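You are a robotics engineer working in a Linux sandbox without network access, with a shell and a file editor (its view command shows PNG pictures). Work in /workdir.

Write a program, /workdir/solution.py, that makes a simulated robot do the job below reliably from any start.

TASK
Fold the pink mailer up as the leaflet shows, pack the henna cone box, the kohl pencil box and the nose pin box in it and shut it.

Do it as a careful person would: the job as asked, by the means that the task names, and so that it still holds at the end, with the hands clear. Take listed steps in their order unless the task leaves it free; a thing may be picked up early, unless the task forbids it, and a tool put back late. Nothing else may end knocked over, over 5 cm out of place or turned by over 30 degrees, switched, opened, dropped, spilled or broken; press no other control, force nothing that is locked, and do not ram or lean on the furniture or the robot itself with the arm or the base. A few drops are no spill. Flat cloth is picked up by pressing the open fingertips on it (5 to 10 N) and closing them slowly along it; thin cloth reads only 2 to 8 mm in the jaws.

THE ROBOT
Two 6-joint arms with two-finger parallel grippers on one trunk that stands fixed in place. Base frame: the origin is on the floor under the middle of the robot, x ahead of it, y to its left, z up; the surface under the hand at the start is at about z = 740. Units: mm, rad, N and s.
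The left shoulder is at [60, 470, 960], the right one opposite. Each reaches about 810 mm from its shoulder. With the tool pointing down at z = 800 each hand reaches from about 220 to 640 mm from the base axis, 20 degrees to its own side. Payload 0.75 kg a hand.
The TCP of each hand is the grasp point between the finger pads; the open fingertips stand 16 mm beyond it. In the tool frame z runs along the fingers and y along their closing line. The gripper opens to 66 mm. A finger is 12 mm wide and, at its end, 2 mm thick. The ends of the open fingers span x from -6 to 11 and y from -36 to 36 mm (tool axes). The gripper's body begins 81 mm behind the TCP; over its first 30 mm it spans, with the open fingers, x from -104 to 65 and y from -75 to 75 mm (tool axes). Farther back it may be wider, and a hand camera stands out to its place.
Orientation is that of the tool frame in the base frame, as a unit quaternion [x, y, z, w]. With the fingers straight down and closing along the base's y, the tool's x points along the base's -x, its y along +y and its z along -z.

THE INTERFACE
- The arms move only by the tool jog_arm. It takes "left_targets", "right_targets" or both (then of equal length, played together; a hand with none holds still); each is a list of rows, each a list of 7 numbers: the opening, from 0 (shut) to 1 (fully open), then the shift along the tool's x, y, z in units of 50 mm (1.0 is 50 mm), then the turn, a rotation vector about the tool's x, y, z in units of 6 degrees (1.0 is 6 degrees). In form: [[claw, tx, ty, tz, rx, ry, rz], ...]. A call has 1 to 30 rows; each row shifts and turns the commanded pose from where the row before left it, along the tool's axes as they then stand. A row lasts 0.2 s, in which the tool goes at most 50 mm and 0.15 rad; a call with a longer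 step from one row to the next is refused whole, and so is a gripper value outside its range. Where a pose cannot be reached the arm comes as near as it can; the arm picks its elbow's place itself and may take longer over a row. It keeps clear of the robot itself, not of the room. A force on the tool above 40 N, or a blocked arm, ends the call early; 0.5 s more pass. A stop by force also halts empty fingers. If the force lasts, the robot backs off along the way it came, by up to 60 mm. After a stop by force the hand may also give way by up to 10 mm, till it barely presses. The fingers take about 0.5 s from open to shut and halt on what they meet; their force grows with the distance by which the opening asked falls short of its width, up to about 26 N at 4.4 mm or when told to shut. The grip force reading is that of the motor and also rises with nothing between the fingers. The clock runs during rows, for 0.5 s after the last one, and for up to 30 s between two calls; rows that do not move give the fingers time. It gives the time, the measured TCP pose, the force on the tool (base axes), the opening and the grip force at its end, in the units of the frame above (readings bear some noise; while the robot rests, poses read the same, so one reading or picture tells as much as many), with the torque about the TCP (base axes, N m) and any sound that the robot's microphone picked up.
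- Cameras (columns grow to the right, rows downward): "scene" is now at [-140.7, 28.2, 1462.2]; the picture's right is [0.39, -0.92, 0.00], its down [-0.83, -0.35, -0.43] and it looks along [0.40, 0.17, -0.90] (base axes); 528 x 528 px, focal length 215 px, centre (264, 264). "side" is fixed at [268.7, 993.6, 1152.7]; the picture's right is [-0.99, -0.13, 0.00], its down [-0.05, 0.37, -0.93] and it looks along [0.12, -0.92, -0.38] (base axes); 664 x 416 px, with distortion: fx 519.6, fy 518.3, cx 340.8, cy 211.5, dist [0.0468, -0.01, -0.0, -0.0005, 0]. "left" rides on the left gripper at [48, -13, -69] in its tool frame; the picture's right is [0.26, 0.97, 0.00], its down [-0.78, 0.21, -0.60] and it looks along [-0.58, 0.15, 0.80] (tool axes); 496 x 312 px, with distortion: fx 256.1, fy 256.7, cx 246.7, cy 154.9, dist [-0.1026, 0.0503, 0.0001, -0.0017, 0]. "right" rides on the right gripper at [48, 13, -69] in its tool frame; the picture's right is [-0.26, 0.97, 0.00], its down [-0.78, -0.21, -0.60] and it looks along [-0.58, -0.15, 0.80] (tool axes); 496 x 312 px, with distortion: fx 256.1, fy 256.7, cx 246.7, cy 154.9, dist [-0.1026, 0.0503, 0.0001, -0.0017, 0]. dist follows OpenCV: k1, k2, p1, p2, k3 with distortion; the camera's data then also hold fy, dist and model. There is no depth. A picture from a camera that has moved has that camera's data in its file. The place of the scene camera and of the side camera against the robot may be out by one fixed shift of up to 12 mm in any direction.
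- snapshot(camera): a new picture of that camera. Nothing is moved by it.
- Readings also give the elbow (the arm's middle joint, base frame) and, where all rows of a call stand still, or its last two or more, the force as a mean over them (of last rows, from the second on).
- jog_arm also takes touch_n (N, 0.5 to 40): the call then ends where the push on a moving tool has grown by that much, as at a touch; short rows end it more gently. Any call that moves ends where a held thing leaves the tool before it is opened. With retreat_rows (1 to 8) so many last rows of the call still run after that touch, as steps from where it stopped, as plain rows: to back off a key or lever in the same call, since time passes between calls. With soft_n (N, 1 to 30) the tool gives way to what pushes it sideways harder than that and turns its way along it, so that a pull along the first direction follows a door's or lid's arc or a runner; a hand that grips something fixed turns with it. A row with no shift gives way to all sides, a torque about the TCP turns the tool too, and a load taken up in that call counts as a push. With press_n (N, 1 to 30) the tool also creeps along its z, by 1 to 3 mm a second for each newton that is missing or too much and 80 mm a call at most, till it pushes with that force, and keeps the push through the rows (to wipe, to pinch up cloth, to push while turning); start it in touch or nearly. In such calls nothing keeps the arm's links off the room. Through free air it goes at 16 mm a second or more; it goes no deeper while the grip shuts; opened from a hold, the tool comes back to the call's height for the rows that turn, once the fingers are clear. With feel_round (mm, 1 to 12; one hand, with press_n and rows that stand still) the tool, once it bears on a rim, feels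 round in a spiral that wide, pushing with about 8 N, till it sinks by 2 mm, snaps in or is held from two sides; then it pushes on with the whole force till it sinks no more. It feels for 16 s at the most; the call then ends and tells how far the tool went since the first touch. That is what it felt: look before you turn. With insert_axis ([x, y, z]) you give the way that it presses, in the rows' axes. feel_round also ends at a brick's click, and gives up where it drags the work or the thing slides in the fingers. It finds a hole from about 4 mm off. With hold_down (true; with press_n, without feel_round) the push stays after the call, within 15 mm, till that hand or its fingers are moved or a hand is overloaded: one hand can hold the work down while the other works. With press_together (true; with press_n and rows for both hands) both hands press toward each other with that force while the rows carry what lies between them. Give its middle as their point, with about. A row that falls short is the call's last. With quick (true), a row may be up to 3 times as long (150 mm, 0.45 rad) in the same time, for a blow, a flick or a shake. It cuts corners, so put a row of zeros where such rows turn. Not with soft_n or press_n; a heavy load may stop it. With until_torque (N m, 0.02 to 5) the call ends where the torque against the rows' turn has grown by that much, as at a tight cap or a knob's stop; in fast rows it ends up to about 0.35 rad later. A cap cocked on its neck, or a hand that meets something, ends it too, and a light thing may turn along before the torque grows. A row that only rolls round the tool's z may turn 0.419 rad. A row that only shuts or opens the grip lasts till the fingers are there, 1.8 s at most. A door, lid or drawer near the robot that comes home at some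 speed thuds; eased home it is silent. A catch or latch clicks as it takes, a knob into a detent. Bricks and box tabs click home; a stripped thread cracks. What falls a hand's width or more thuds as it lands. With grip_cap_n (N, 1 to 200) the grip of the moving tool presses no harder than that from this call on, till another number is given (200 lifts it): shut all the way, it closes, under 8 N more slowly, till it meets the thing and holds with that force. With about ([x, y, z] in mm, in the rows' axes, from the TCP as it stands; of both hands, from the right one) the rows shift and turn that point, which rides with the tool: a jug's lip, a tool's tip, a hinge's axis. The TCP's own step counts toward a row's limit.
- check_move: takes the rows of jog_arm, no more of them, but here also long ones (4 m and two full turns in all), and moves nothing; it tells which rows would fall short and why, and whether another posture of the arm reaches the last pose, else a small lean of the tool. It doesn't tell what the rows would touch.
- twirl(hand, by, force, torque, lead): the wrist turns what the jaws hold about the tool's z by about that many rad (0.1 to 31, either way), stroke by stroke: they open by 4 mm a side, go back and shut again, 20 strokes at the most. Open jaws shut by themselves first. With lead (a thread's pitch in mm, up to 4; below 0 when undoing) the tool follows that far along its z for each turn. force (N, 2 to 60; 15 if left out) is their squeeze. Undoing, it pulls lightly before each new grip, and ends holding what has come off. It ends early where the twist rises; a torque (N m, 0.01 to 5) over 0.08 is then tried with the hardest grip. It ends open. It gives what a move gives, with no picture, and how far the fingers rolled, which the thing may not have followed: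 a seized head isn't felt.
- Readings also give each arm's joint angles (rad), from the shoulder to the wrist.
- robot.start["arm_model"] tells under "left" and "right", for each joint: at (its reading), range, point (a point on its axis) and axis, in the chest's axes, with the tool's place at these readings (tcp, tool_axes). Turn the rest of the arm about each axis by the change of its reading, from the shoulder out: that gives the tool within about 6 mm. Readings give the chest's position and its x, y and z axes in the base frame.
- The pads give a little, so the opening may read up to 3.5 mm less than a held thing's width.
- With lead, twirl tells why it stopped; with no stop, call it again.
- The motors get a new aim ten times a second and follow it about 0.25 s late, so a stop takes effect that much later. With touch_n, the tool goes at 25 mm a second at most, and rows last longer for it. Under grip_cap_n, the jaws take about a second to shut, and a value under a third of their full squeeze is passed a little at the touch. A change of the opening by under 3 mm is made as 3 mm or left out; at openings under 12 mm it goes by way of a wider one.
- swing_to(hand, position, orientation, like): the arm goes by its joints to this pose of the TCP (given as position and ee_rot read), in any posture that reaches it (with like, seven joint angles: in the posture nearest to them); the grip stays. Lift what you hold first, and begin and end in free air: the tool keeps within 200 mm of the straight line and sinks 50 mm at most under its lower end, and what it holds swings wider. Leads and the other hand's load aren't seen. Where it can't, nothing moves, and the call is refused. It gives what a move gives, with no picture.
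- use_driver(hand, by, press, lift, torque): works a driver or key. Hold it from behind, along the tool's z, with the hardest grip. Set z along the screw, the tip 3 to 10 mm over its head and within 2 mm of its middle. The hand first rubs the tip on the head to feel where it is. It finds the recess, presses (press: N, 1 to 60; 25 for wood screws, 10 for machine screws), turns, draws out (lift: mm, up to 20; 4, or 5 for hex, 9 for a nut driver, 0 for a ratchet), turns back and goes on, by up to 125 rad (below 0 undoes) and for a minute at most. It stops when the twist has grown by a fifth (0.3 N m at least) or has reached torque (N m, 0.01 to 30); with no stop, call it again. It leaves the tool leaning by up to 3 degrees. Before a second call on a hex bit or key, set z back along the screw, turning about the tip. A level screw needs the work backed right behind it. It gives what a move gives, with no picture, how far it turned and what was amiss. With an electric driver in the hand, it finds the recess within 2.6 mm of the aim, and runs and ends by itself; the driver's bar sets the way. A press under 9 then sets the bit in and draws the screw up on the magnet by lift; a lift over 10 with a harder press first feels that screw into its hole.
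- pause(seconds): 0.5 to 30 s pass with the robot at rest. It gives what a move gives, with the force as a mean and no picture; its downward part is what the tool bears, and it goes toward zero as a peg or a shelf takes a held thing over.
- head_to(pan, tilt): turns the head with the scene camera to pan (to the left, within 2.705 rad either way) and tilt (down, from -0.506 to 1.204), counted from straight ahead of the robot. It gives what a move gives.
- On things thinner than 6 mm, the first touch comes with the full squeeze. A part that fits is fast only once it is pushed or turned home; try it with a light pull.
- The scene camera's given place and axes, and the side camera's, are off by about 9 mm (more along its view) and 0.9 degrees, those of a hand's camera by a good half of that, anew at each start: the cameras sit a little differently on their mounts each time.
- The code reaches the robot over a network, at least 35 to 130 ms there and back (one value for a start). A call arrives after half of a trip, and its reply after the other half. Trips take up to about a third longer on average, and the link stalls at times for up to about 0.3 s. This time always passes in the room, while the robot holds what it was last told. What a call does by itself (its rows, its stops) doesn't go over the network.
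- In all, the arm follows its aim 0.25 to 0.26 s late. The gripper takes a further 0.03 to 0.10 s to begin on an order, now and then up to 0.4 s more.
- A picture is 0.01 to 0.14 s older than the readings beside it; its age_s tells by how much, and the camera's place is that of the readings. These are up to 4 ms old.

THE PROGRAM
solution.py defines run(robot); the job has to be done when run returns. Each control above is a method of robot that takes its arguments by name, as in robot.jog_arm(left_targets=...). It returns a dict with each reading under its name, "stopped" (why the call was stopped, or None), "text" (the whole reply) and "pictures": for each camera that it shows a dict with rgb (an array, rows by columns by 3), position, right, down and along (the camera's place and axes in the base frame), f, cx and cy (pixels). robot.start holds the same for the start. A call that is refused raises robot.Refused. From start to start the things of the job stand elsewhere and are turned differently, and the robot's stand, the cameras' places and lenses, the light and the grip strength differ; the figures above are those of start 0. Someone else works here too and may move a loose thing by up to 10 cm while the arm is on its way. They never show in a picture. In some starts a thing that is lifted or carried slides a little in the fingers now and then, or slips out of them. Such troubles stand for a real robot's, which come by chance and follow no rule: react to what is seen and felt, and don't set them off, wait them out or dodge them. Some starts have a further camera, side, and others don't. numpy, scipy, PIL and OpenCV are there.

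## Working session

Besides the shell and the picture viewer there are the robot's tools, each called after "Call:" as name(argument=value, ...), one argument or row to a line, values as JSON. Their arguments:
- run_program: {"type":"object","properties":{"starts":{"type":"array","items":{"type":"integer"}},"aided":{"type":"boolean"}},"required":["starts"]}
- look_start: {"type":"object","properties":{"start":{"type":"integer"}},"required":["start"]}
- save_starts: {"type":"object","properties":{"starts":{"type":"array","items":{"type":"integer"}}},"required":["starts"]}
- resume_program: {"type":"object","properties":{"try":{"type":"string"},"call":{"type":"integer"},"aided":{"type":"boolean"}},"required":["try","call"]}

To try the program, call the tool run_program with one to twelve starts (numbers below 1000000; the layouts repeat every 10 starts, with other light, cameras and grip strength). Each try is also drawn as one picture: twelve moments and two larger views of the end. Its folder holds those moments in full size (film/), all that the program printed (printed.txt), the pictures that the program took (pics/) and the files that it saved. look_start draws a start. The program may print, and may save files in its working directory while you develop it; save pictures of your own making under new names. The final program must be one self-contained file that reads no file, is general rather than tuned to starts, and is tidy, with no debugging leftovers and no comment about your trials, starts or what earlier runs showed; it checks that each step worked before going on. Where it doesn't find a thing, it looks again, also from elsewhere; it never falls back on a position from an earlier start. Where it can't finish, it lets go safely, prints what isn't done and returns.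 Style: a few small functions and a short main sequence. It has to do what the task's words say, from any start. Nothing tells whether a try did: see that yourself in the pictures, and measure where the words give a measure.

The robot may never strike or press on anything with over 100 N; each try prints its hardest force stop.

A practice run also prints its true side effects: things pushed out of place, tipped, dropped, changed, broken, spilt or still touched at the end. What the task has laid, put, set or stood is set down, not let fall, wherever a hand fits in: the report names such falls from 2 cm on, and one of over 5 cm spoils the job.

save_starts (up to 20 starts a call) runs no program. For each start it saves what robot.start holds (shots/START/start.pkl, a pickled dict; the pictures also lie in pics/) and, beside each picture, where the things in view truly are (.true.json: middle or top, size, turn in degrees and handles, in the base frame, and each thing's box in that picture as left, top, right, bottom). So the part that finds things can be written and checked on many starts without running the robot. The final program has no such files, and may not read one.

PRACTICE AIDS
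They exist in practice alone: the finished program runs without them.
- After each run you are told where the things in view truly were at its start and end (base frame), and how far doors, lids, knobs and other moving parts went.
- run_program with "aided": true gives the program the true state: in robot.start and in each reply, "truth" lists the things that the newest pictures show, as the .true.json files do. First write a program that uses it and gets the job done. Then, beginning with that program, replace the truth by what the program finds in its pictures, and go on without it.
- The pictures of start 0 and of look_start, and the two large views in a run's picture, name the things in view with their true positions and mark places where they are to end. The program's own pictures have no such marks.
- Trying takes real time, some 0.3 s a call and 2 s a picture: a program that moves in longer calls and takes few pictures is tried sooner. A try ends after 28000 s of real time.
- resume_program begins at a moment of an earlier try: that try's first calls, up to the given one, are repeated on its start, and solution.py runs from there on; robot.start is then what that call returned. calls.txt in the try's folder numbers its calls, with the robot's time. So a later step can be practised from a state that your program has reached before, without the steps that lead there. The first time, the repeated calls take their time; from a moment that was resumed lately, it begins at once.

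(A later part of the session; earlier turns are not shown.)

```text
truly, at the start (base frame, mm): pink mailer middle [354.0, 17.0, 741.0], turned -116.0 degrees; henna cone box middle [606.0, 277.0, 749.0], turned -106.0 degrees; pink mailer inside top [358.0, 15.0, 743.0], turned -116.0 degrees; kohl pencil box middle [584.0, -280.0, 748.0], turned -86.0 degrees; nose pin box middle [356.0, -233.0, 749.0], turned -170.0 degrees; pink mailer right wall top middle [281.0, -131.0, 741.0], turned to 0.0 degrees (shut 90.0, open 0.0); pink mailer right inner wall middle [266.0, -162.0, 741.0], turned to 0.0 degrees (shut 90.0, open 0.0); pink mailer right outer wall middle [297.0, -100.0, 741.0], turned to -0.0 degrees (shut 90.0, open 0.0); pink mailer right back ear middle [379.0, -129.0, 741.0], turned to 0.0 degrees (shut 90.0, open 0.0); pink mailer front wall middle [275.0, 56.0, 741.0], turned to 0.0 degrees (shut 90.0, open 0.0); pink mailer right front ear middle [223.0, -52.0, 741.0], turned to -0.0 degrees (shut 90.0, open 0.0); pink mailer left front ear middle [329.0, 163.0, 741.0], turned to -0.0 degrees (shut 90.0, open 0.0); pink mailer right lid wing middle [462.0, -159.0, 741.0], turned to 0.0 degrees (shut 90.0, open 0.0); pink mailer left outer wall middle [412.0, 134.0, 741.0], turned to -0.0 degrees (shut 90.0, open 0.0); pink mailer back wall middle [433.0, -22.0, 741.0], turned to -0.0 degrees (shut 90.0, open 0.0); pink mailer left wall top middle [427.0, 165.0, 741.0], turned to 0.0 degrees (shut 90.0, open 0.0)
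truly, at the end (base frame, mm): pink mailer middle [359.0, 15.0, 741.0], turned -90.0 degrees; henna cone box middle [356.0, 21.0, 752.0], turned -91.0 degrees; pink mailer inside top [363.0, 15.0, 743.0], turned -90.0 degrees; kohl pencil box middle [357.0, 19.0, 769.0], turned -91.0 degrees; nose pin box middle [359.0, 13.0, 786.0], turned -90.0 degrees; pink mailer right wall top middle [359.0, -80.0, 804.0], turned to 91.4 degrees (shut 90.0, open 0.0); pink mailer left wall top middle [359.0, 110.0, 804.0], turned to 91.7 degrees (shut 90.0, open 0.0); pink mailer right outer wall middle [359.0, -84.0, 773.0], turned to 89.6 degrees (shut 90.0, open 0.0); pink mailer right front ear middle [327.0, -80.0, 772.0], turned to 89.5 degrees (shut 90.0, open 0.0); pink mailer left outer wall middle [359.0, 113.0, 773.0], turned to 89.6 degrees (shut 90.0, open 0.0); pink mailer left front ear middle [327.0, 110.0, 772.0], turned to 89.5 degrees (shut 90.0, open 0.0); pink mailer right lid wing middle [360.0, -72.0, 779.0], turned to 91.2 degrees (shut 90.0, open 0.0); pink mailer right inner wall middle [359.0, -77.0, 773.0], turned to 88.0 degrees (shut 90.0, open 0.0); pink mailer left lid wing middle [360.0, 102.0, 779.0], turned to 90.9 degrees (shut 90.0, open 0.0); pink mailer left inner wall middle [359.0, 106.0, 773.0], turned to 87.7 degrees (shut 90.0, open 0.0); pink mailer right back ear middle [390.0, -80.0, 771.0], turned to 89.5 degrees (shut 90.0, open 0.0)
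truly, parts that move: pink mailer right wall top turns from 90 (shut) to 0 (open) degrees: 0 at the start, -4.4 to 94 on the way, 91.4 at the end; pink mailer right inner wall turns from 90 (shut) to 0 (open) degrees: 0 at the start, 0 to 139.7 on the way, 88 at the end; pink mailer right outer wall turns from 90 (shut) to 0 (open) degrees: -0 at the start, -0 to 90.5 on the way, 89.6 at the end; pink mailer right back ear turns from 90 (shut) to 0 (open) degrees: 0 at the start, 0 to 154.7 on the way, 89.5 at the end; pink mailer front wall turns from 90 (shut) to 0 (open) degrees: 0 at the start, 0 to 141.4 on the way, 89.2 at the end; pink mailer right front ear turns from 90 (shut) to 0 (open) degrees: -0 at the start, -13.5 to 142.3 on the way, 89.5 at the end; pink mailer left front ear turns from 90 (shut) to 0 (open) degrees: -0 at the start, -13.5 to 143.4 on the way, 89.5 at the end; pink mailer right lid wing turns from 90 (shut) to 0 (open) degrees: 0 at the start, 0 to 158.1 on the way, 91.2 at the end
The mailer is folded, packed and shut.

start 89: the program ran to its end; ended at 2205 s after 1317 calls; force stops 0; side effects: none; picture: runs/094_start89/film.png
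truly, at the start (base frame, mm): pink mailer middle [297.0, 85.0, 741.0], turned -77.0 degrees; henna cone box middle [440.0, 471.0, 749.0], turned -11.0 degrees; pink mailer inside top [301.0, 86.0, 743.0], turned -77.0 degrees; kohl pencil box middle [581.0, -69.0, 748.0], turned 104.0 degrees; nose pin box middle [451.0, -139.0, 749.0], turned -161.0 degrees; pink mailer left lid wing middle [444.0, 231.0, 741.0], turned to 0.0 degrees (shut 90.0, open 0.0); pink mailer right outer wall middle [326.0, -42.0, 741.0], turned to -0.0 degrees (shut 90.0, open 0.0); pink mailer right front ear middle [239.0, -51.0, 741.0], turned to -0.0 degrees (shut 90.0, open 0.0); pink mailer right wall top middle [334.0, -76.0, 741.0], turned to 0.0 degrees (shut 90.0, open 0.0); pink mailer left back ear middle [355.0, 221.0, 741.0], turned to 0.0 degrees (shut 90.0, open 0.0); pink mailer right inner wall middle [341.0, -109.0, 741.0], turned to 0.0 degrees (shut 90.0, open 0.0); pink mailer right back ear middle [408.0, -13.0, 741.0], turned to 0.0 degrees (shut 90.0, open 0.0); pink mailer front wall middle [212.0, 66.0, 741.0], turned to 0.0 degrees (shut 90.0, open 0.0); pink mailer lid middle [468.0, 123.0, 741.0], turned to -0.0 degrees (shut 90.0, open 0.0); pink mailer left inner wall middle [253.0, 279.0, 741.0], turned to 0.0 degrees (shut 90.0, open 0.0); pink mailer tuck flap middle [548.0, 142.0, 741.0], turned to -0.0 degrees (shut 90.0, open 0.0)
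truly, at the end (base frame, mm): pink mailer middle [363.0, 19.0, 741.0], turned -90.0 degrees; henna cone box middle [360.0, 21.0, 752.0], turned -90.0 degrees; pink mailer inside top [367.0, 19.0, 743.0], turned -90.0 degrees; kohl pencil box middle [364.0, 16.0, 769.0], turned 91.0 degrees; nose pin box middle [364.0, 18.0, 786.0], turned -92.0 degrees; scrap tray middle [373.0, -320.0, 751.0], turned -90.0 degrees; pink mailer left wall top middle [363.0, 114.0, 804.0], turned to 91.2 degrees (shut 90.0, open 0.0); pink mailer right wall top middle [364.0, -77.0, 804.0], turned to 92.9 degrees (shut 90.0, open 0.0); pink mailer left outer wall middle [363.0, 117.0, 773.0], turned to 89.6 degrees (shut 90.0, open 0.0); pink mailer left front ear middle [331.0, 114.0, 772.0], turned to 89.5 degrees (shut 90.0, open 0.0); pink mailer left lid wing middle [364.0, 106.0, 779.0], turned to 89.6 degrees (shut 90.0, open 0.0); pink mailer right outer wall middle [364.0, -80.0, 773.0], turned to 89.6 degrees (shut 90.0, open 0.0); pink mailer left inner wall middle [363.0, 110.0, 773.0], turned to 88.1 degrees (shut 90.0, open 0.0); pink mailer right front ear middle [332.0, -77.0, 772.0], turned to 89.5 degrees (shut 90.0, open 0.0); pink mailer right lid wing middle [365.0, -68.0, 779.0], turned to 91.1 degrees (shut 90.0, open 0.0); pink mailer right inner wall middle [364.0, -73.0, 773.0], turned to 86.4 degrees (shut 90.0, open 0.0)
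truly, parts that move: pink mailer left lid wing turns from 90 (shut) to 0 (open) degrees: 0 at the start, 0 to 155.8 on the way, 89.6 at the end; pink mailer right outer wall turns from 90 (shut) to 0 (open) degrees: -0 at the start, -0 to 90.5 on the way, 89.6 at the end; pink mailer right front ear turns from 90 (shut) to 0 (open) degrees: -0 at the start, -14.6 to 141.8 on the way, 89.5 at the end; pink mailer right wall top turns from 90 (shut) to 0 (open) degrees: 0 at the start, -4.7 to 95.1 on the way, 92.9 at the end; pink mailer left back ear turns from 90 (shut) to 0 (open) degrees: 0 at the start, 0 to 156.2 on the way, 89.5 at the end; pink mailer right inner wall turns from 90 (shut) to 0 (open) degrees: 0 at the start, 0 to 139.8 on the way, 86.4 at the end; pink mailer right back ear turns from 90 (shut) to 0 (open) degrees: 0 at the start, 0 to 153.2 on the way, 89.5 at the end; pink mailer front wall turns from 90 (shut) to 0 (open) degrees: 0 at the start, 0 to 141.9 on the way, 89.2 at the end
The mailer is folded, packed and shut.
```

```bash
cd /workdir; tail -60 runs/094_start80/calls.txt | cut -c1-220; ls runs/094_start80/ runs/094_start80/pics | tail -30
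```

```text
1117 1926.7 s jog_arm
1118 1927.6 s jog_arm
1119 1928.4 s jog_arm
1120 1930.6 s jog_arm
1121 1932.1 s jog_arm
1122 1934.9 s jog_arm
1123 1938.2 s jog_arm
1124 1938.3 s snapshot
1125 1938.4 s snapshot
1126 1938.6 s snapshot
1127 1940.2 s jog_arm
1128 1941.1 s jog_arm
1129 1943.7 s jog_arm
1130 1943.8 s snapshot
1131 1946.5 s jog_arm
1132 1946.7 s snapshot
1133 1946.8 s snapshot
1134 1947.0 s snapshot
1135 1948.4 s jog_arm
1136 1949.2 s jog_arm
1137 1951.4 s jog_arm
1138 1951.6 s snapshot
1139 1953.5 s jog_arm
1140 1954.9 s jog_arm
1141 1955.7 s jog_arm
1142 1955.8 s snapshot
1143 1956.9 s jog_arm
1144 1958.5 s jog_arm
1145 1961.2 s jog_arm
1146 1963.4 s jog_arm
1147 1966.9 s jog_arm
1148 1970.0 s jog_arm
1149 1970.1 s snapshot
1150 1970.2 s snapshot
1151 1970.3 s snapshot
1152 1972.2 s jog_arm
1153 1973.0 s jog_arm
1154 1973.8 s jog_arm
1155 1975.5 s jog_arm
1156 1976.3 s jog_arm
1157 1977.3 s jog_arm
1158 1979.4 s jog_arm
1159 1981.5 s jog_arm
1160 1984.3 s jog_arm
1161 1987.8 s jog_arm
1162 1987.9 s snapshot
1163 1988.1 s snapshot
1164 1988.2 s snapshot
1165 1989.8 s jog_arm
1166 1990.7 s jog_arm
1167 1993.5 s jog_arm
1168 1993.7 s snapshot
1169 1996.6 s jog_arm
1170 1997.4 s jog_arm
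1171 2002.7 s jog_arm
1172 2002.8 s snapshot
1173 2004.3 s jog_arm
1174 2005.4 s jog_arm
1175 2006.6 s jog_arm
1176 2007.9 s jog_arm
956_scene.json
956_scene.png
957_left.json
957_left.png
958_right.json
958_right.png
960_scene.json
960_scene.png
961_left.json
961_left.png
962_right.json
962_right.png
966_left.json
966_left.png
971_left.json
971_left.png
977_scene.json
977_scene.png
978_left.json
978_left.png
979_right.json
979_right.png
983_left.json
983_left.png
987_left.json
987_left.png
992_left.json
992_left.png
999_scene.json
999_scene.png
```

View /workdir/runs/094_start80/film.png

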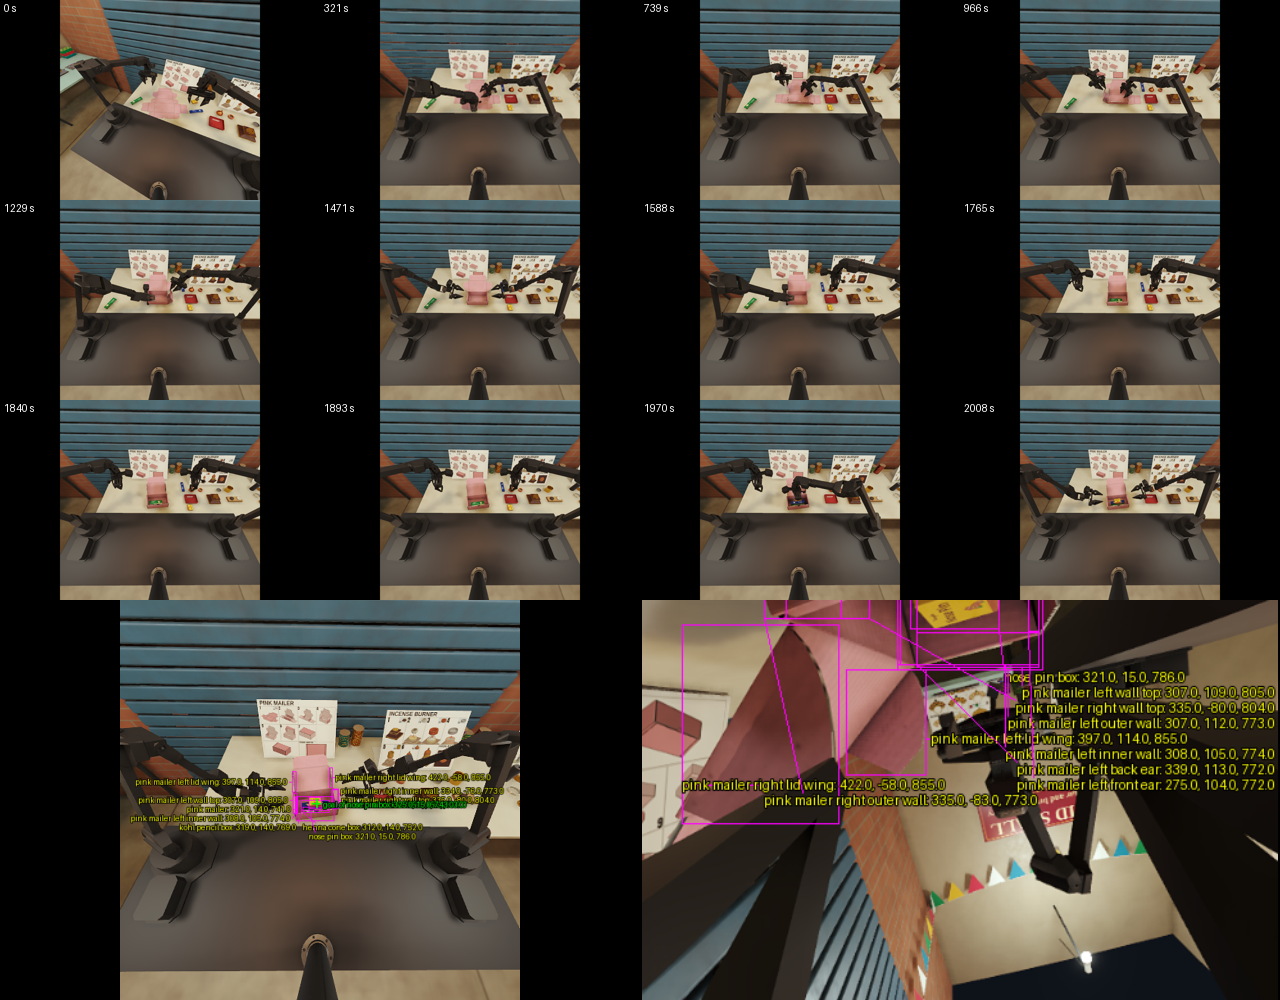

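```bash
cd /workdir && sed -n 1,420p core.py
```

```text
import contextlib
import itertools
import re
import traceback  # dbg

import cv2
import numpy as np
from scipy.ndimage import map_coordinates
from scipy.optimize import least_squares
from scipy.spatial.transform import Rotation

TABLE = 740.0
CARD = 3.0
JAW = 66.0
SHUT = 91                               # angle of the lid at its stop
TIP = np.array([3.7, 0.0, 16.0])        # middle of the fingertips in the tool frame
HAND_CORNERS = [(x, s * y, z) for x, y, z in ((20, 76, -89), (-20, 76, -89), (61, 25, -87), (61, 25, -110),
                                              (-119, 22, -112), (-119, 22, -155)) for s in (1, -1)]
SIDE = {'left': 1, 'right': -1}


class Failed(Exception):
    """A step could not be done."""


class Stopped(Failed):
    """A move was cut short."""


class Slipped(Stopped):
    """What was held left the fingers, in this row of the move."""

    def __init__(self, row):
        super().__init__('what was held left the fingers')
        self.row = row


# ---------------------------------------------------------------- geometry

def unit(a):
    return np.asarray(a, float) / np.linalg.norm(a)


def spin(vector):
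    return cv2.Rodrigues(np.asarray(vector, float))[0]


def turn(axis, degrees):
    return spin(unit(axis) * np.radians(degrees))


def rotvec(R):
    return Rotation.from_matrix(R).as_rotvec()


def frame(R=np.eye(3), p=(0, 0, 0)):
    T = np.eye(4)
    T[:3, :3], T[:3, 3] = R, p
    return T


def flat(x, y, yaw, z=TABLE):
    return frame(turn((0, 0, 1), yaw), (x, y, z))


def heading(T):
    return np.degrees(np.arctan2(T[1, 0], T[0, 0]))


def carry(T, points):
    return np.asarray(points, float) @ T[:3, :3].T + T[:3, 3]


def nudge(T, x):
    """T shifted by x[:3] and turned by x[3:] (mm at an arm of 200 mm)."""
    return frame(spin(x[3:6] / 200) @ T[:3, :3], T[:3, 3] + x[:3])


def squared(columns):
    U, _, V = np.linalg.svd(np.array(columns, float).T)
    return U @ V


def between(A, B, t):
    R = spin(rotvec(B[:3, :3] @ A[:3, :3].T) * t) @ A[:3, :3]
    return frame(R, A[:3, 3] * (1 - t) + B[:3, 3] * t)


def apart(A, B):
    return np.linalg.norm(A[:3, 3] - B[:3, 3]), np.linalg.norm(rotvec(A[:3, :3] @ B[:3, :3].T))


def above(T, height):
    return frame(p=(0, 0, height)) @ T


def near(A, B, length):
    return apart(A, B)[0] < length and apart(A, B)[1] < length / 170


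HOME = flat(370, 15, 0)                 # where the mailer is worked on


# ---------------------------------------------------------------- arms

class Arm:
    """One arm: its kinematics, its measured faults and the state of its command."""
    JOINTS = [0, 1, 3, 4, 5, 6]
    LAG = np.array([[-2.5, -5.5, -13, -3, -5.5, -2], [2.5, 0, 2.5, 3, 4.5, 2]]) / 1000
    GIVE = np.array([60, 30, 25, 45, 35, 60]) / 1000
    STIFFNESS = np.array([110, 300, 330, 80, 160, 15]) * 1000.0

    def __init__(self, name, start):
        model, chest = start['arm_model'][name], np.array([0, 0, 960.0])
        self.name, self.side = name, SIDE[name]
        self.zero = np.array(model['at'])[self.JOINTS]
        self.range = np.array(model['range'])[self.JOINTS]
        self.pivots = np.array(model['point'])[self.JOINTS] + chest
        self.axes = np.array([unit(a) for a in np.array(model['axis'])[self.JOINTS]])
        self.rest = frame(squared(model['tool_axes']), model['tcp'] + chest)
        self.offset = np.zeros(6)           # true joint angles less their readings
        self.mount = None                   # the camera in the tool frame
        self.command = self.zero.copy()     # joint angles last commanded
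        self.goal = self.zero.copy()        # joint readings last aimed at
        self.sense = np.zeros(6)            # way in which each joint last moved
        self.load = np.zeros(6)             # what is commanded on top, to push
        self.lag = self.LAG.copy()          # how far each joint trails, going back and going on
        self.run = np.zeros(6)              # how far each joint has gone since it last turned back
        self.unsure = np.zeros(6, bool)     # joints whose command is only guessed, since a move was cut short
        self.opening = JAW
        self.pinned = None                  # where the fingertips hold the mailer down
        self.read(start)

    def read(self, reply):
        self.q = np.array(reply[self.name + '_joint angles'])[self.JOINTS]
        self.gap = reply[self.name + '_finger_gap']
        self.force = np.array(reply[self.name + '_wrist_force'])

    def forward(self, q):
        """Tool frame and Jacobian at these joint angles."""
        R, t, axes, pivots = np.eye(3), np.zeros(3), [], []
        for axis, pivot, angle in zip(self.axes, self.pivots, q - self.zero):
            axes.append(R @ axis)
            pivots.append(R @ pivot + t)
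            R = R @ spin(axis * angle)
            t = pivots[-1] - R @ pivot
        T = frame(R, t) @ self.rest
        return T, np.vstack([np.cross(axes, T[:3, 3] - pivots).T, 200 * np.transpose(axes)])

    def tool(self, q):
        return self.forward(q + self.offset)[0]

    def tip(self, q=None):
        """True frame of the fingertips."""
        return self.tool(self.q if q is None else q) @ frame(p=TIP)

    def solve(self, tip, q, anew=False):
        """Joint readings near q that bring the fingertips to this frame, or None.

        With anew, the wrist is bent its usual way, whatever posture q leads to."""
        want, q = tip @ frame(p=-TIP), q + self.offset
        for _ in range(80):
            T, J = self.forward(q)
            miss = np.r_[want[:3, 3] - T[:3, 3], 200 * rotvec(want[:3, :3] @ T[:3, :3].T)]
            if np.linalg.norm(miss) < 0.02:
                break
            step = np.linalg.solve(J.T @ J + 9 * np.eye(6), J.T @ miss)
            q = q + step * min(1, 0.3 / np.abs(step).max())
        else:
            return None
        if anew:
            if q[4] < 0:
                q = q * [1, 1, 1, 1, -1, 1] + [0, 0, 0, np.pi, 0, np.pi]
            q = (q + np.pi) % (2 * np.pi) - np.pi
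        q = q - self.offset
        low = self.range[:, 0] + [0.05, 0.05, 0.25, 0.05, 0.05, 0.05]
        return q if np.all((q > low) & (q < self.range[:, 1] - 0.05)) else None

    def follow(self, tip, anew=False):
        """The next joint readings for this frame; at the end of its reach the hand leans a little to get there."""
        axis = np.cross(self.pivots[1] - tip[:3, 3], tip[:3, 2])
        for degrees in (0, 1, 2, 4, 7):
            q = self.solve(frame(turn(axis, degrees) @ tip[:3, :3], tip[:3, 3]), self.goal, anew)
            if q is not None:
                return q
        raise Failed(f'the {self.name} hand cannot reach {tip[:3, 3].round()}')

    def swing(self, tip):
        """Joint readings, one set a row, that lead to this frame by an even turn of all joints.

        The shoulder keeps the fingertips from sinking under the lower end of the way."""
        end = self.follow(tip, anew=True)
        count = int(np.max(np.abs(end - self.goal) / [0.06, 0.06, 0.07, 0.1, 0.1, 0.12])) + 1
        way, floor = np.linspace(self.goal, end, count + 1)[1:], min(self.tip(self.goal)[2, 3], tip[2, 3])
        for q in way:
            q[1] += max(0, floor - self.tip(q)[2, 3]) / self.forward(q)[1][2, 1]
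        return way

    def pressing(self, tip, force, point=None):
        """The frame to aim at so that the fingers, held up at this frame, push with that force."""
        q = self.follow(tip)
        tool, J = self.forward(q + self.offset)
        lever = (tip[:3, 3] if point is None else point) - tool[:3, 3]
        return self.tip(q + J.T @ np.r_[force, np.cross(lever, force) / 200] / self.STIFFNESS)

    def leads(self):
        """By how much each joint's command has to lead its goal, going back and going on."""
        wrist = carry(self.forward(self.goal)[0], (0, 0, -200)) - self.pivots[1]
        return self.lag - np.outer([1, 0], [0, 8.8e-5 * np.hypot(*wrist[:2]), 0, 0, 0, 0])

    def aim(self, q):
        """Command the joints to q, with their friction and sag allowed for; gives the tool's step."""
        step = np.where(np.abs(q - self.goal) > 3e-4, q - self.goal, 0)
        self.run = np.where(step * self.sense < 0, 0, self.run) + np.abs(step)
        self.sense = np.where(step, np.sign(step), self.sense)
        self.goal = self.goal + step
        (back, on), before = self.leads(), self.forward(self.command)[0]
        self.command = self.goal + (on + back) / 2 + self.sense * (on - back) / 2 + self.load
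        return before, self.forward(self.command)[0]

    def rows(self, before, after, count):
        rows = []
        for k in range(count):
            step = np.linalg.inv(between(before, after, k / count)) @ between(before, after, (k + 1) / count)
            rows.append([self.opening / JAW, *step[:3, 3] / 50, *rotvec(step[:3, :3]) / np.radians(6)])
        return np.array(rows).tolist()

    def learn(self):
        """After a move through free air, take what the joints lack of their goal as lag."""
        shown = self.unsure & (self.run > 0.06)
        shift = 0.8 * (self.q - self.goal) * shown
        self.command, self.goal, self.unsure = self.command + shift, self.goal + shift, self.unsure & ~shown
        for lag, sense in zip(self.lag, (-1, 1)):
            lag += 0.25 * np.clip(self.goal - self.q, -0.006, 0.006) * (self.sense == sense) * (self.run > 0.02)
        self.run[:] = 0

    def trim(self):
        """Set the command to make up for what the joints lack of their goal."""
        miss = self.goal - self.q
        self.load = self.load + np.where(miss * self.sense > 0, miss, 0)
        self.sense = np.where(np.abs(miss) > 0.002, np.sign(miss), self.sense)

    def lose_command(self):
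        """After a stop, the command is the one that keeps the arm where it has got to."""
        self.goal, self.sense, self.unsure = self.q.copy(), np.zeros(6), np.ones(6, bool)
        self.command = self.q + 0.9 * self.leads().mean(0)


class Rig:
    """The robot with its two arms, and what it knows of the things."""

    def __init__(self, robot):
        self.robot = robot
        self.left, self.right = self.arms = [Arm(name, robot.start) for name in SIDE]
        self.clicked = self.carrying = False
        self.whites = {}                    # the table's colour in each camera
        self.surveys = []                   # frames of the blank, each with the hands' sights of it
        self.head = None                    # true frame of the scene camera
        self.base = HOME                    # frame of the mailer's base
        self.angles = {}                    # its hinge angles, as expected
        self.fitted = {}                    # and as last seen
        self.pictures = []                  # in these pictures
        self.places = {}                    # for each box, where it was left and which arm was there

    def other(self, arm):
        return self.left if arm is self.right else self.right

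    def jog(self, rows, **options):
        self.reply = self.robot.jog_arm(**{arm.name + '_targets': r for arm, r in rows.items()}, **options)
        for arm in self.arms:
            arm.read(self.reply)
        self.clicked |= 'click' in self.reply['text']
        return self.reply['stopped']

    def play(self, rows, **options):
        count = max(len(r) for r in rows.values())
        for arm in rows:
            rows[arm] = rows[arm] + [[arm.opening / JAW] + [0] * 6] * (count - len(rows[arm]))
        for k in range(0, count, 30):
            stopped = self.jog({arm: r[k:k + 30] for arm, r in rows.items()}, **options)
            short = [arm for arm in rows if f'{arm.name} hand out of reach' in self.reply['text']]
            for arm in short:
                arm.unsure[:] = True
            if stopped:
                self.recover([arm for arm in self.arms if arm not in rows])
            if 'held thing left' in (stopped or ''):
                raise Slipped(k + int(re.search(r'row (\d+)', stopped + ' row 30')[1]))
            if stopped or short and k + 30 < count:
                raise Stopped(f"a move was cut short: {stopped or 'out of reach'}")

    def recover(self, resting=()):
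        """A stop leaves both commands where the arms are; a hand that was at rest takes up its own again."""
        kept = {arm: (arm.command, arm.goal, arm.sense) for arm in resting}
        for attempt in range(4):
            rows = {}
            for arm in self.arms:
                arm.lose_command()
            if not kept or attempt == 3:
                return
            for arm in resting:
                rows[arm] = arm.rows(arm.forward(arm.command)[0], arm.forward(kept[arm][0])[0], 6)
                arm.command, arm.goal, arm.sense = kept[arm]
            if not self.jog(rows):
                return

    def step(self, rows, goals, pace=48):
        """Add the rows that take the arms to these joint angles together, by pace mm a row at most."""
        steps = {arm: arm.aim(q) for arm, q in goals.items()}
        count = int(max(max(length / pace, angle / 0.14) for length, angle in (apart(*s) for s in steps.values()))) + 1
        for arm, step in steps.items():
            rows.setdefault(arm, []).extend(arm.rows(*step, count))

    def plan(self, ways, pace):
        """The rows that take the arms through their ways together, and how many lead to each frame."""
        rows, ends, here = {}, [], {arm: arm.tip(arm.goal) for arm in ways}
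        for k in range(max(len(way) for way in ways.values())):
            there = {arm: way[min(k, len(way) - 1)] for arm, way in ways.items()}
            for arm in ways:
                if isinstance(there[arm], tuple):
                    there[arm], arm.opening = there[arm]
            spans = [apart(here[arm], there[arm]) for arm in ways]
            count = int(max(max(length / pace, angle / min(0.1, pace / 100)) for length, angle in spans)) + 1
            for t in np.arange(1, count + 1) / count:
                goals = {arm: arm.follow(between(here[arm], there[arm], t)) for arm in ways}
                self.step(rows, goals, min(48, 1.5 * pace))
            here = there
            ends.append(len(rows[arm]))
        return rows, ends

    def move(self, ways, pace=30, free=True, exact=False, loaded=False):
        """Take the arms through their lists of fingertip frames together, by pace mm a row.

        A frame may come paired with the opening that the fingers take on the way to it."""
        before = {arm: dict(vars(arm)) for arm in ways}
        for arm in () if loaded else ways:
            arm.load = np.zeros(6)
        try:
            rows, ends = self.plan(ways, pace)
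        except Failed:
            for arm in ways:
                vars(arm).update(before[arm])
            raise
        goals = {arm: arm.goal for arm in ways}
        try:
            self.play(rows)
        except Slipped as slip:
            print('slip', slip.row)  # dbg
            if self.carrying:
                raise
            done = min(int(np.searchsorted(ends, slip.row)), len(ends) - 1)
            rest = {arm: way[min(done, len(way) - 1):] for arm, way in ways.items()}
            return self.move(rest, pace, False, exact, loaded)
        for arm in ways if free else ():
            arm.learn()
        for _ in range(2 if exact else 0):
            off = [arm for arm in ways if apart(arm.tip(), arm.tip(goals[arm]))[0] > 1.2]
            for arm in off:
                arm.trim()
            if off:
                self.settle({arm: goals[arm] for arm in off})

    def settle(self, goals, pace=48):
        """Command the arms anew to joint angles close by."""
        rows = {}
        self.step(rows, goals, pace)
        try:
            self.play(rows)
        except Slipped:
            if self.carrying:
                raise
            self.settle(goals, pace)

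    def push(self, arm, way, pace=8, stride=2, settle=0):
        """Move against springy card, making up on the way for what the joints give under its load."""
        for part in [way[k:k + stride] for k in range(0, len(way), stride)] + [way[-1:]] * settle:
            self.move({arm: part}, pace, free=False, loaded=True)
            arm.load = np.clip(arm.load + arm.goal - arm.q, -arm.GIVE, arm.GIVE)

    def bear(self, arm, force):
        """Push with the fingertips where they are."""
        tool, J = arm.forward(arm.goal + arm.offset)
        lever = arm.tip(arm.goal)[:3, 3] - tool[:3, 3]
        arm.load = J.T @ np.r_[force, np.cross(lever, force) / 200] / arm.STIFFNESS
        arm.sense = np.where(np.abs(arm.load) > 0.002, np.sign(arm.load), arm.sense)
        self.settle({arm: arm.goal}, pace=4)

    def jump(self, arm, tip):
        """Swing the arm to this frame; its command is then known exactly."""
        q = arm.follow(tip, anew=True)
        tool = arm.forward(q)[0]
        arm.read(self.robot.swing_to(hand=arm.name, position=tool[:3, 3].tolist(), like=np.insert(q, 2, 0).tolist(),
                                     orientation=Rotation.from_matrix(tool[:3, :3]).as_quat().tolist()))
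        arm.lose_command()
        arm.command, arm.load, arm.unsure = q, np.zeros(6), np.zeros(6, bool)

    def swing(self, tips):
        """Take each arm to its frame through free air, by its joints."""
        rows = {}
        for arm, way in {arm: arm.swing(tip) for arm, tip in tips.items()}.items():
            arm.load = np.zeros(6)
            for q in way:
                self.step(rows, {arm: q})
        self.play(rows)
        for arm in tips:
            arm.learn()

    def grip(self, openings, rows=4, **options):
        for arm, opening in openings.items():
            arm.opening = opening
        self.play({arm: [[arm.opening / JAW] + [0] * 6] * rows for arm in openings}, **options)

    def look(self, arm=None):
        """A picture from the camera of this arm, or else of the scene; its place is as calibrated."""
        name = arm.name if arm else 'scene'
        reply = self.robot.snapshot(camera=name)
        picture = Picture(reply['pictures'][name], self.whites.get(name))
        self.whites[name] = picture.white
        if arm and arm.mount is not None:
            picture.place = arm.tool(arm.q) @ arm.mount
        elif not arm and self.head is not None:
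```

```bash
cd /workdir && cat montage.py; awk '$2>1640' runs/094_start80/calls.txt | awk '{printf "%s:%s:%s ", $1,$2,substr($4,1,4)}' | cut -c1-4200; echo; ls runs/094_start80/pics | grep png | awk -F_ '$1>=940' | sort -n | tr '\n' ' '
```

```text
import sys,cv2,numpy as np
def montage(files,out,cols,scale=1.0,labels=None):
    ims=[cv2.imread(f) if isinstance(f,str) else f for f in files]
    ims=[cv2.resize(i,None,fx=scale,fy=scale,interpolation=cv2.INTER_CUBIC if scale>1 else cv2.INTER_AREA) for i in ims]
    h=max(i.shape[0] for i in ims); w=max(i.shape[1] for i in ims)
    rows=(len(ims)+cols-1)//cols
    M=np.zeros((rows*h,cols*w,3),np.uint8)
    for k,i in enumerate(ims):
        r,c=divmod(k,cols); M[r*h:r*h+i.shape[0],c*w:c*w+i.shape[1]]=i
        lab=labels[k] if labels else (files[k].split('/')[-1] if isinstance(files[k],str) else str(k))
        cv2.putText(M,lab,(c*w+3,r*h+14),0,0.45,(0,0,0),3);cv2.putText(M,lab,(c*w+3,r*h+14),0,0.45,(0,255,255),1)
    cv2.imwrite(out,M)
if __name__=='__main__':
    montage(sys.argv[4:],sys.argv[1],int(sys.argv[2]),float(sys.argv[3]))
921:1644.0:jog_ 922:1644.1:snap 923:1644.2:snap 924:1644.4:snap 925:1646.6:jog_ 926:1646.8:snap 927:1646.9:snap 928:1647.0:snap 929:1648.7:jog_ 930:1649.6:jog_ 931:1652.2:jog_ 932:1652.3:snap 933:1654.2:jog_ 934:1655.8:jog_ 935:1656.6:jog_ 936:1657.4:jog_ 937:1657.5:snap 938:1658.6:jog_ 939:1660.5:jog_ 940:1665.5:jog_ 941:1667.7:jog_ 942:1670.4:jog_ 943:1670.5:snap 944:1670.7:snap 945:1670.8:snap 946:1672.7:jog_ 947:1673.5:jog_ 948:1676.4:jog_ 949:1676.5:snap 950:1677.4:jog_ 951:1678.2:jog_ 952:1679.9:jog_ 953:1680.0:snap 954:1685.1:jog_ 955:1686.6:jog_ 956:1687.5:jog_ 957:1688.4:jog_ 958:1688.5:snap 959:1689.6:jog_ 960:1691.4:jog_ 961:1697.4:jog_ 962:1699.8:jog_ 963:1706.5:jog_ 964:1711.9:jog_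 965:1712.0:snap 966:1712.2:snap 967:1712.3:snap 968:1714.2:jog_ 969:1715.0:jog_ 970:1718.2:jog_ 971:1718.3:snap 972:1719.2:jog_ 973:1720.0:jog_ 974:1721.3:jog_ 975:1721.4:snap 976:1723.5:jog_ 977:1725.0:jog_ 978:1725.8:jog_ 979:1726.6:jog_ 980:1726.8:snap 981:1727.8:jog_ 982:1729.9:jog_ 983:1732.9:jog_ 984:1735.2:jog_ 985:1741.1:jog_ 986:1744.2:jog_ 987:1744.3:snap 988:1744.5:snap 989:1744.6:snap 990:1746.4:jog_ 991:1747.3:jog_ 992:1748.1:jog_ 993:1750.7:jog_ 994:1751.5:jog_ 995:1752.3:jog_ 996:1754.2:jog_ 997:1755.4:jog_ 998:1758.4:jog_ 999:1764.6:jog_ 1000:1764.7:snap 1001:1764.8:snap 1002:1765.0:snap 1003:1766.4:jog_ 1004:1767.2:jog_ 1005:1769.9:jog_ 1006:1770.0:snap 1007:1771.7:jog_ 1008:1773.2:jog_ 1009:1774.0:jog_ 1010:1774.8:jog_ 1011:1774.9:snap 1012:1776.0:jog_ 1013:1778.8:jog_ 1014:1780.0:jog_ 1015:1782.6:jog_ 1016:1785.9:jog_ 1017:1789.0:jog_ 1018:1789.2:snap 1019:1789.3:snap 1020:1789.5:snap 1021:1791.5:jog_ 1022:1792.4:jog_ 1023:1793.2:jog_ 1024:1794.6:jog_ 1025:1796.3:jog_ 1026:1799.7:jog_ 1027:1799.8:snap 1028:1800.0:snap 1029:1800.1:snap 1030:1801.9:jog_ 1031:1802.8:jog_ 1032:1805.4:jog_ 1033:1805.6:snap 1034:1807.1:jog_ 1035:1808.5:jog_ 1036:1809.3:jog_ 1037:1810.2:jog_ 1038:1810.3:snap 1039:1811.3:jog_ 1040:1813.6:jog_ 1041:1819.6:jog_ 1042:1822.4:jog_ 1043:1825.6:jog_ 1044:1828.7:jog_ 1045:1828.8:snap 1046:1829.0:snap 1047:1829.1:snap 1048:1831.3:jog_ 1049:1832.1:jog_ 1050:1832.9:jog_ 1051:1834.4:jog_ 1052:1836.0:jog_ 1053:1839.4:jog_ 1054:1839.5:snap 1055:1839.7:snap 1056:1839.8:snap 1057:1841.6:jog_ 1058:1842.4:jog_ 1059:1844.9:jog_ 1060:1845.0:snap 1061:1846.3:jog_ 1062:1847.7:jog_ 1063:1848.6:jog_ 1064:1849.4:jog_ 1065:1849.5:snap 1066:1850.6:jog_ 1067:1853.4:jog_ 1068:1856.5:jog_ 1069:1858.9:jog_ 1070:1862.4:jog_ 1071:1865.5:jog_ 1072:1865.6:snap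 1073:1865.7:snap 1074:1865.9:snap 1075:1868.0:jog_ 1076:1868.8:jog_ 1077:1869.8:jog_ 1078:1872.7:jog_ 1079:1873.5:jog_ 1080:1874.4:jog_ 1081:1877.4:jog_ 1082:1878.8:jog_ 1083:1881.7:jog_ 1084:1885.0:jog_ 1085:1885.1:snap 1086:1885.2:snap 1087:1885.3:snap 1088:1887.0:jog_ 1089:1887.8:jog_ 1090:1890.2:jog_ 1091:1890.4:snap 1092:1892.9:jog_ 1093:1893.0:snap 1094:1893.2:snap 1095:1893.3:snap 1096:1894.8:jog_ 1097:1895.6:jog_ 1098:1897.9:jog_ 1099:1898.0:snap 1100:1899.7:jog_ 1101:1901.2:jog_ 1102:1902.0:jog_ 1103:1902.8:jog_ 1104:1903.0:snap 1105:1904.2:jog_ 1106:1906.7:jog_ 1107:1909.7:jog_ 1108:1912.1:jog_ 1109:1917.6:jog_ 1110:1920.6:jog_ 1111:1920.7:snap 1112:1920.9:snap 1113:1921.0:snap 1114:1922.9:jog_ 1115:1923.7:jog_ 1116:1924.7:jog_ 1117:1926.7:jog_ 1118:1927.6:jog_ 1119:1928.4:jog_ 1120:1930.6:jog_ 1121:1932.1:jog_ 1122:1934.9:jog_ 1123:1938.2:jog_ 1124:1938.3:snap 1125:1938.4:snap 1126:1938.6:snap 1127:1940.2:jog_ 1128:1941.1:jog_ 1129:1943.7:jog_ 1130:1943.8:snap 1131:1946.5:jog_ 1132:1946.7:snap 1133:1946.8:snap 1134:1947.0:snap 1135:1948.4:jog_ 1136:1949.2:jog_ 1137:1951.4:jog_ 1138:1951.6:snap 1139:1953.5:jog_ 1140:1954.9:jog_ 1141:1955.7:jog_ 1142:1955.8:snap 1143:1956.9:jog_ 1144:1958.5:jog_ 1145:1961.2:jog_ 1146:1963.4:jog_ 1147:1966.9:jog_ 1148:1970.0:jog_ 1149:1970.1:snap 1150:1970.2:snap 1151:1970.3:snap 1152:1972.2:jog_ 1153:1973.0:jog_ 1154:1973.8:jog_ 1155:1975.5:jog_ 1156:1976.3:jog_ 1157:1977.3:jog_ 1158:1979.4:jog_ 1159:1981.5:jog_ 1160:1984.3:jog_ 1161:1987.8:jog_ 1162:1987.9:snap 1163:1988.1:snap 1164:1988.2:snap 1165:1989.8:jog_ 1166:1990.7:jog_ 1167:1993.5:jog_ 1168:1993.7:snap 1169:1996.6:jog_ 1170:1997.4:jog_ 1171:2002.7:jog_ 1172:2002.8:

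956_scene.png 957_left.png 958_right.png 960_scene.png 961_left.png 962_right.png 966_left.png 971_left.png 977_scene.png 978_left.png 979_right.png 983_left.png 987_left.png 992_left.png 999_scene.png 1000_left.png 1001_right.png 1005_left.png 1009_left.png 1014_left.png 1021_scene.png 1022_left.png 1023_right.png 1034_scene.png 1035_left.png 1036_right.png 1040_left.png 1045_left.png 1052_scene.png 1053_left.png 1054_right.png 1061_scene.png 1062_left.png 1063_right.png 1067_left.png 1072_left.png 1079_scene.png 1080_left.png 1081_right.png 1088_scene.png 1089_left.png 1090_right.png 1094_left.png 1099_left.png 1106_scene.png 1107_left.png 1108_right.png 1119_scene.png 1120_left.png 1121_right.png 1125_left.png 1127_scene.png 1128_left.png 1129_right.png 1133_right.png 1138_right.png 1145_scene.png 1146_left.png 1147_right.png 1158_scene.png 1159_left.png 1160_right.png 1164_right.png 1166_scene.png 1167_left.png 1168_right.png 1172_right.png 1176_right.png 1183_scene.png 1184_left.png 1185_right.png 1196_scene.png 1197_left.png 1198_right.png 1202_right.png 1206_scene.png 
```

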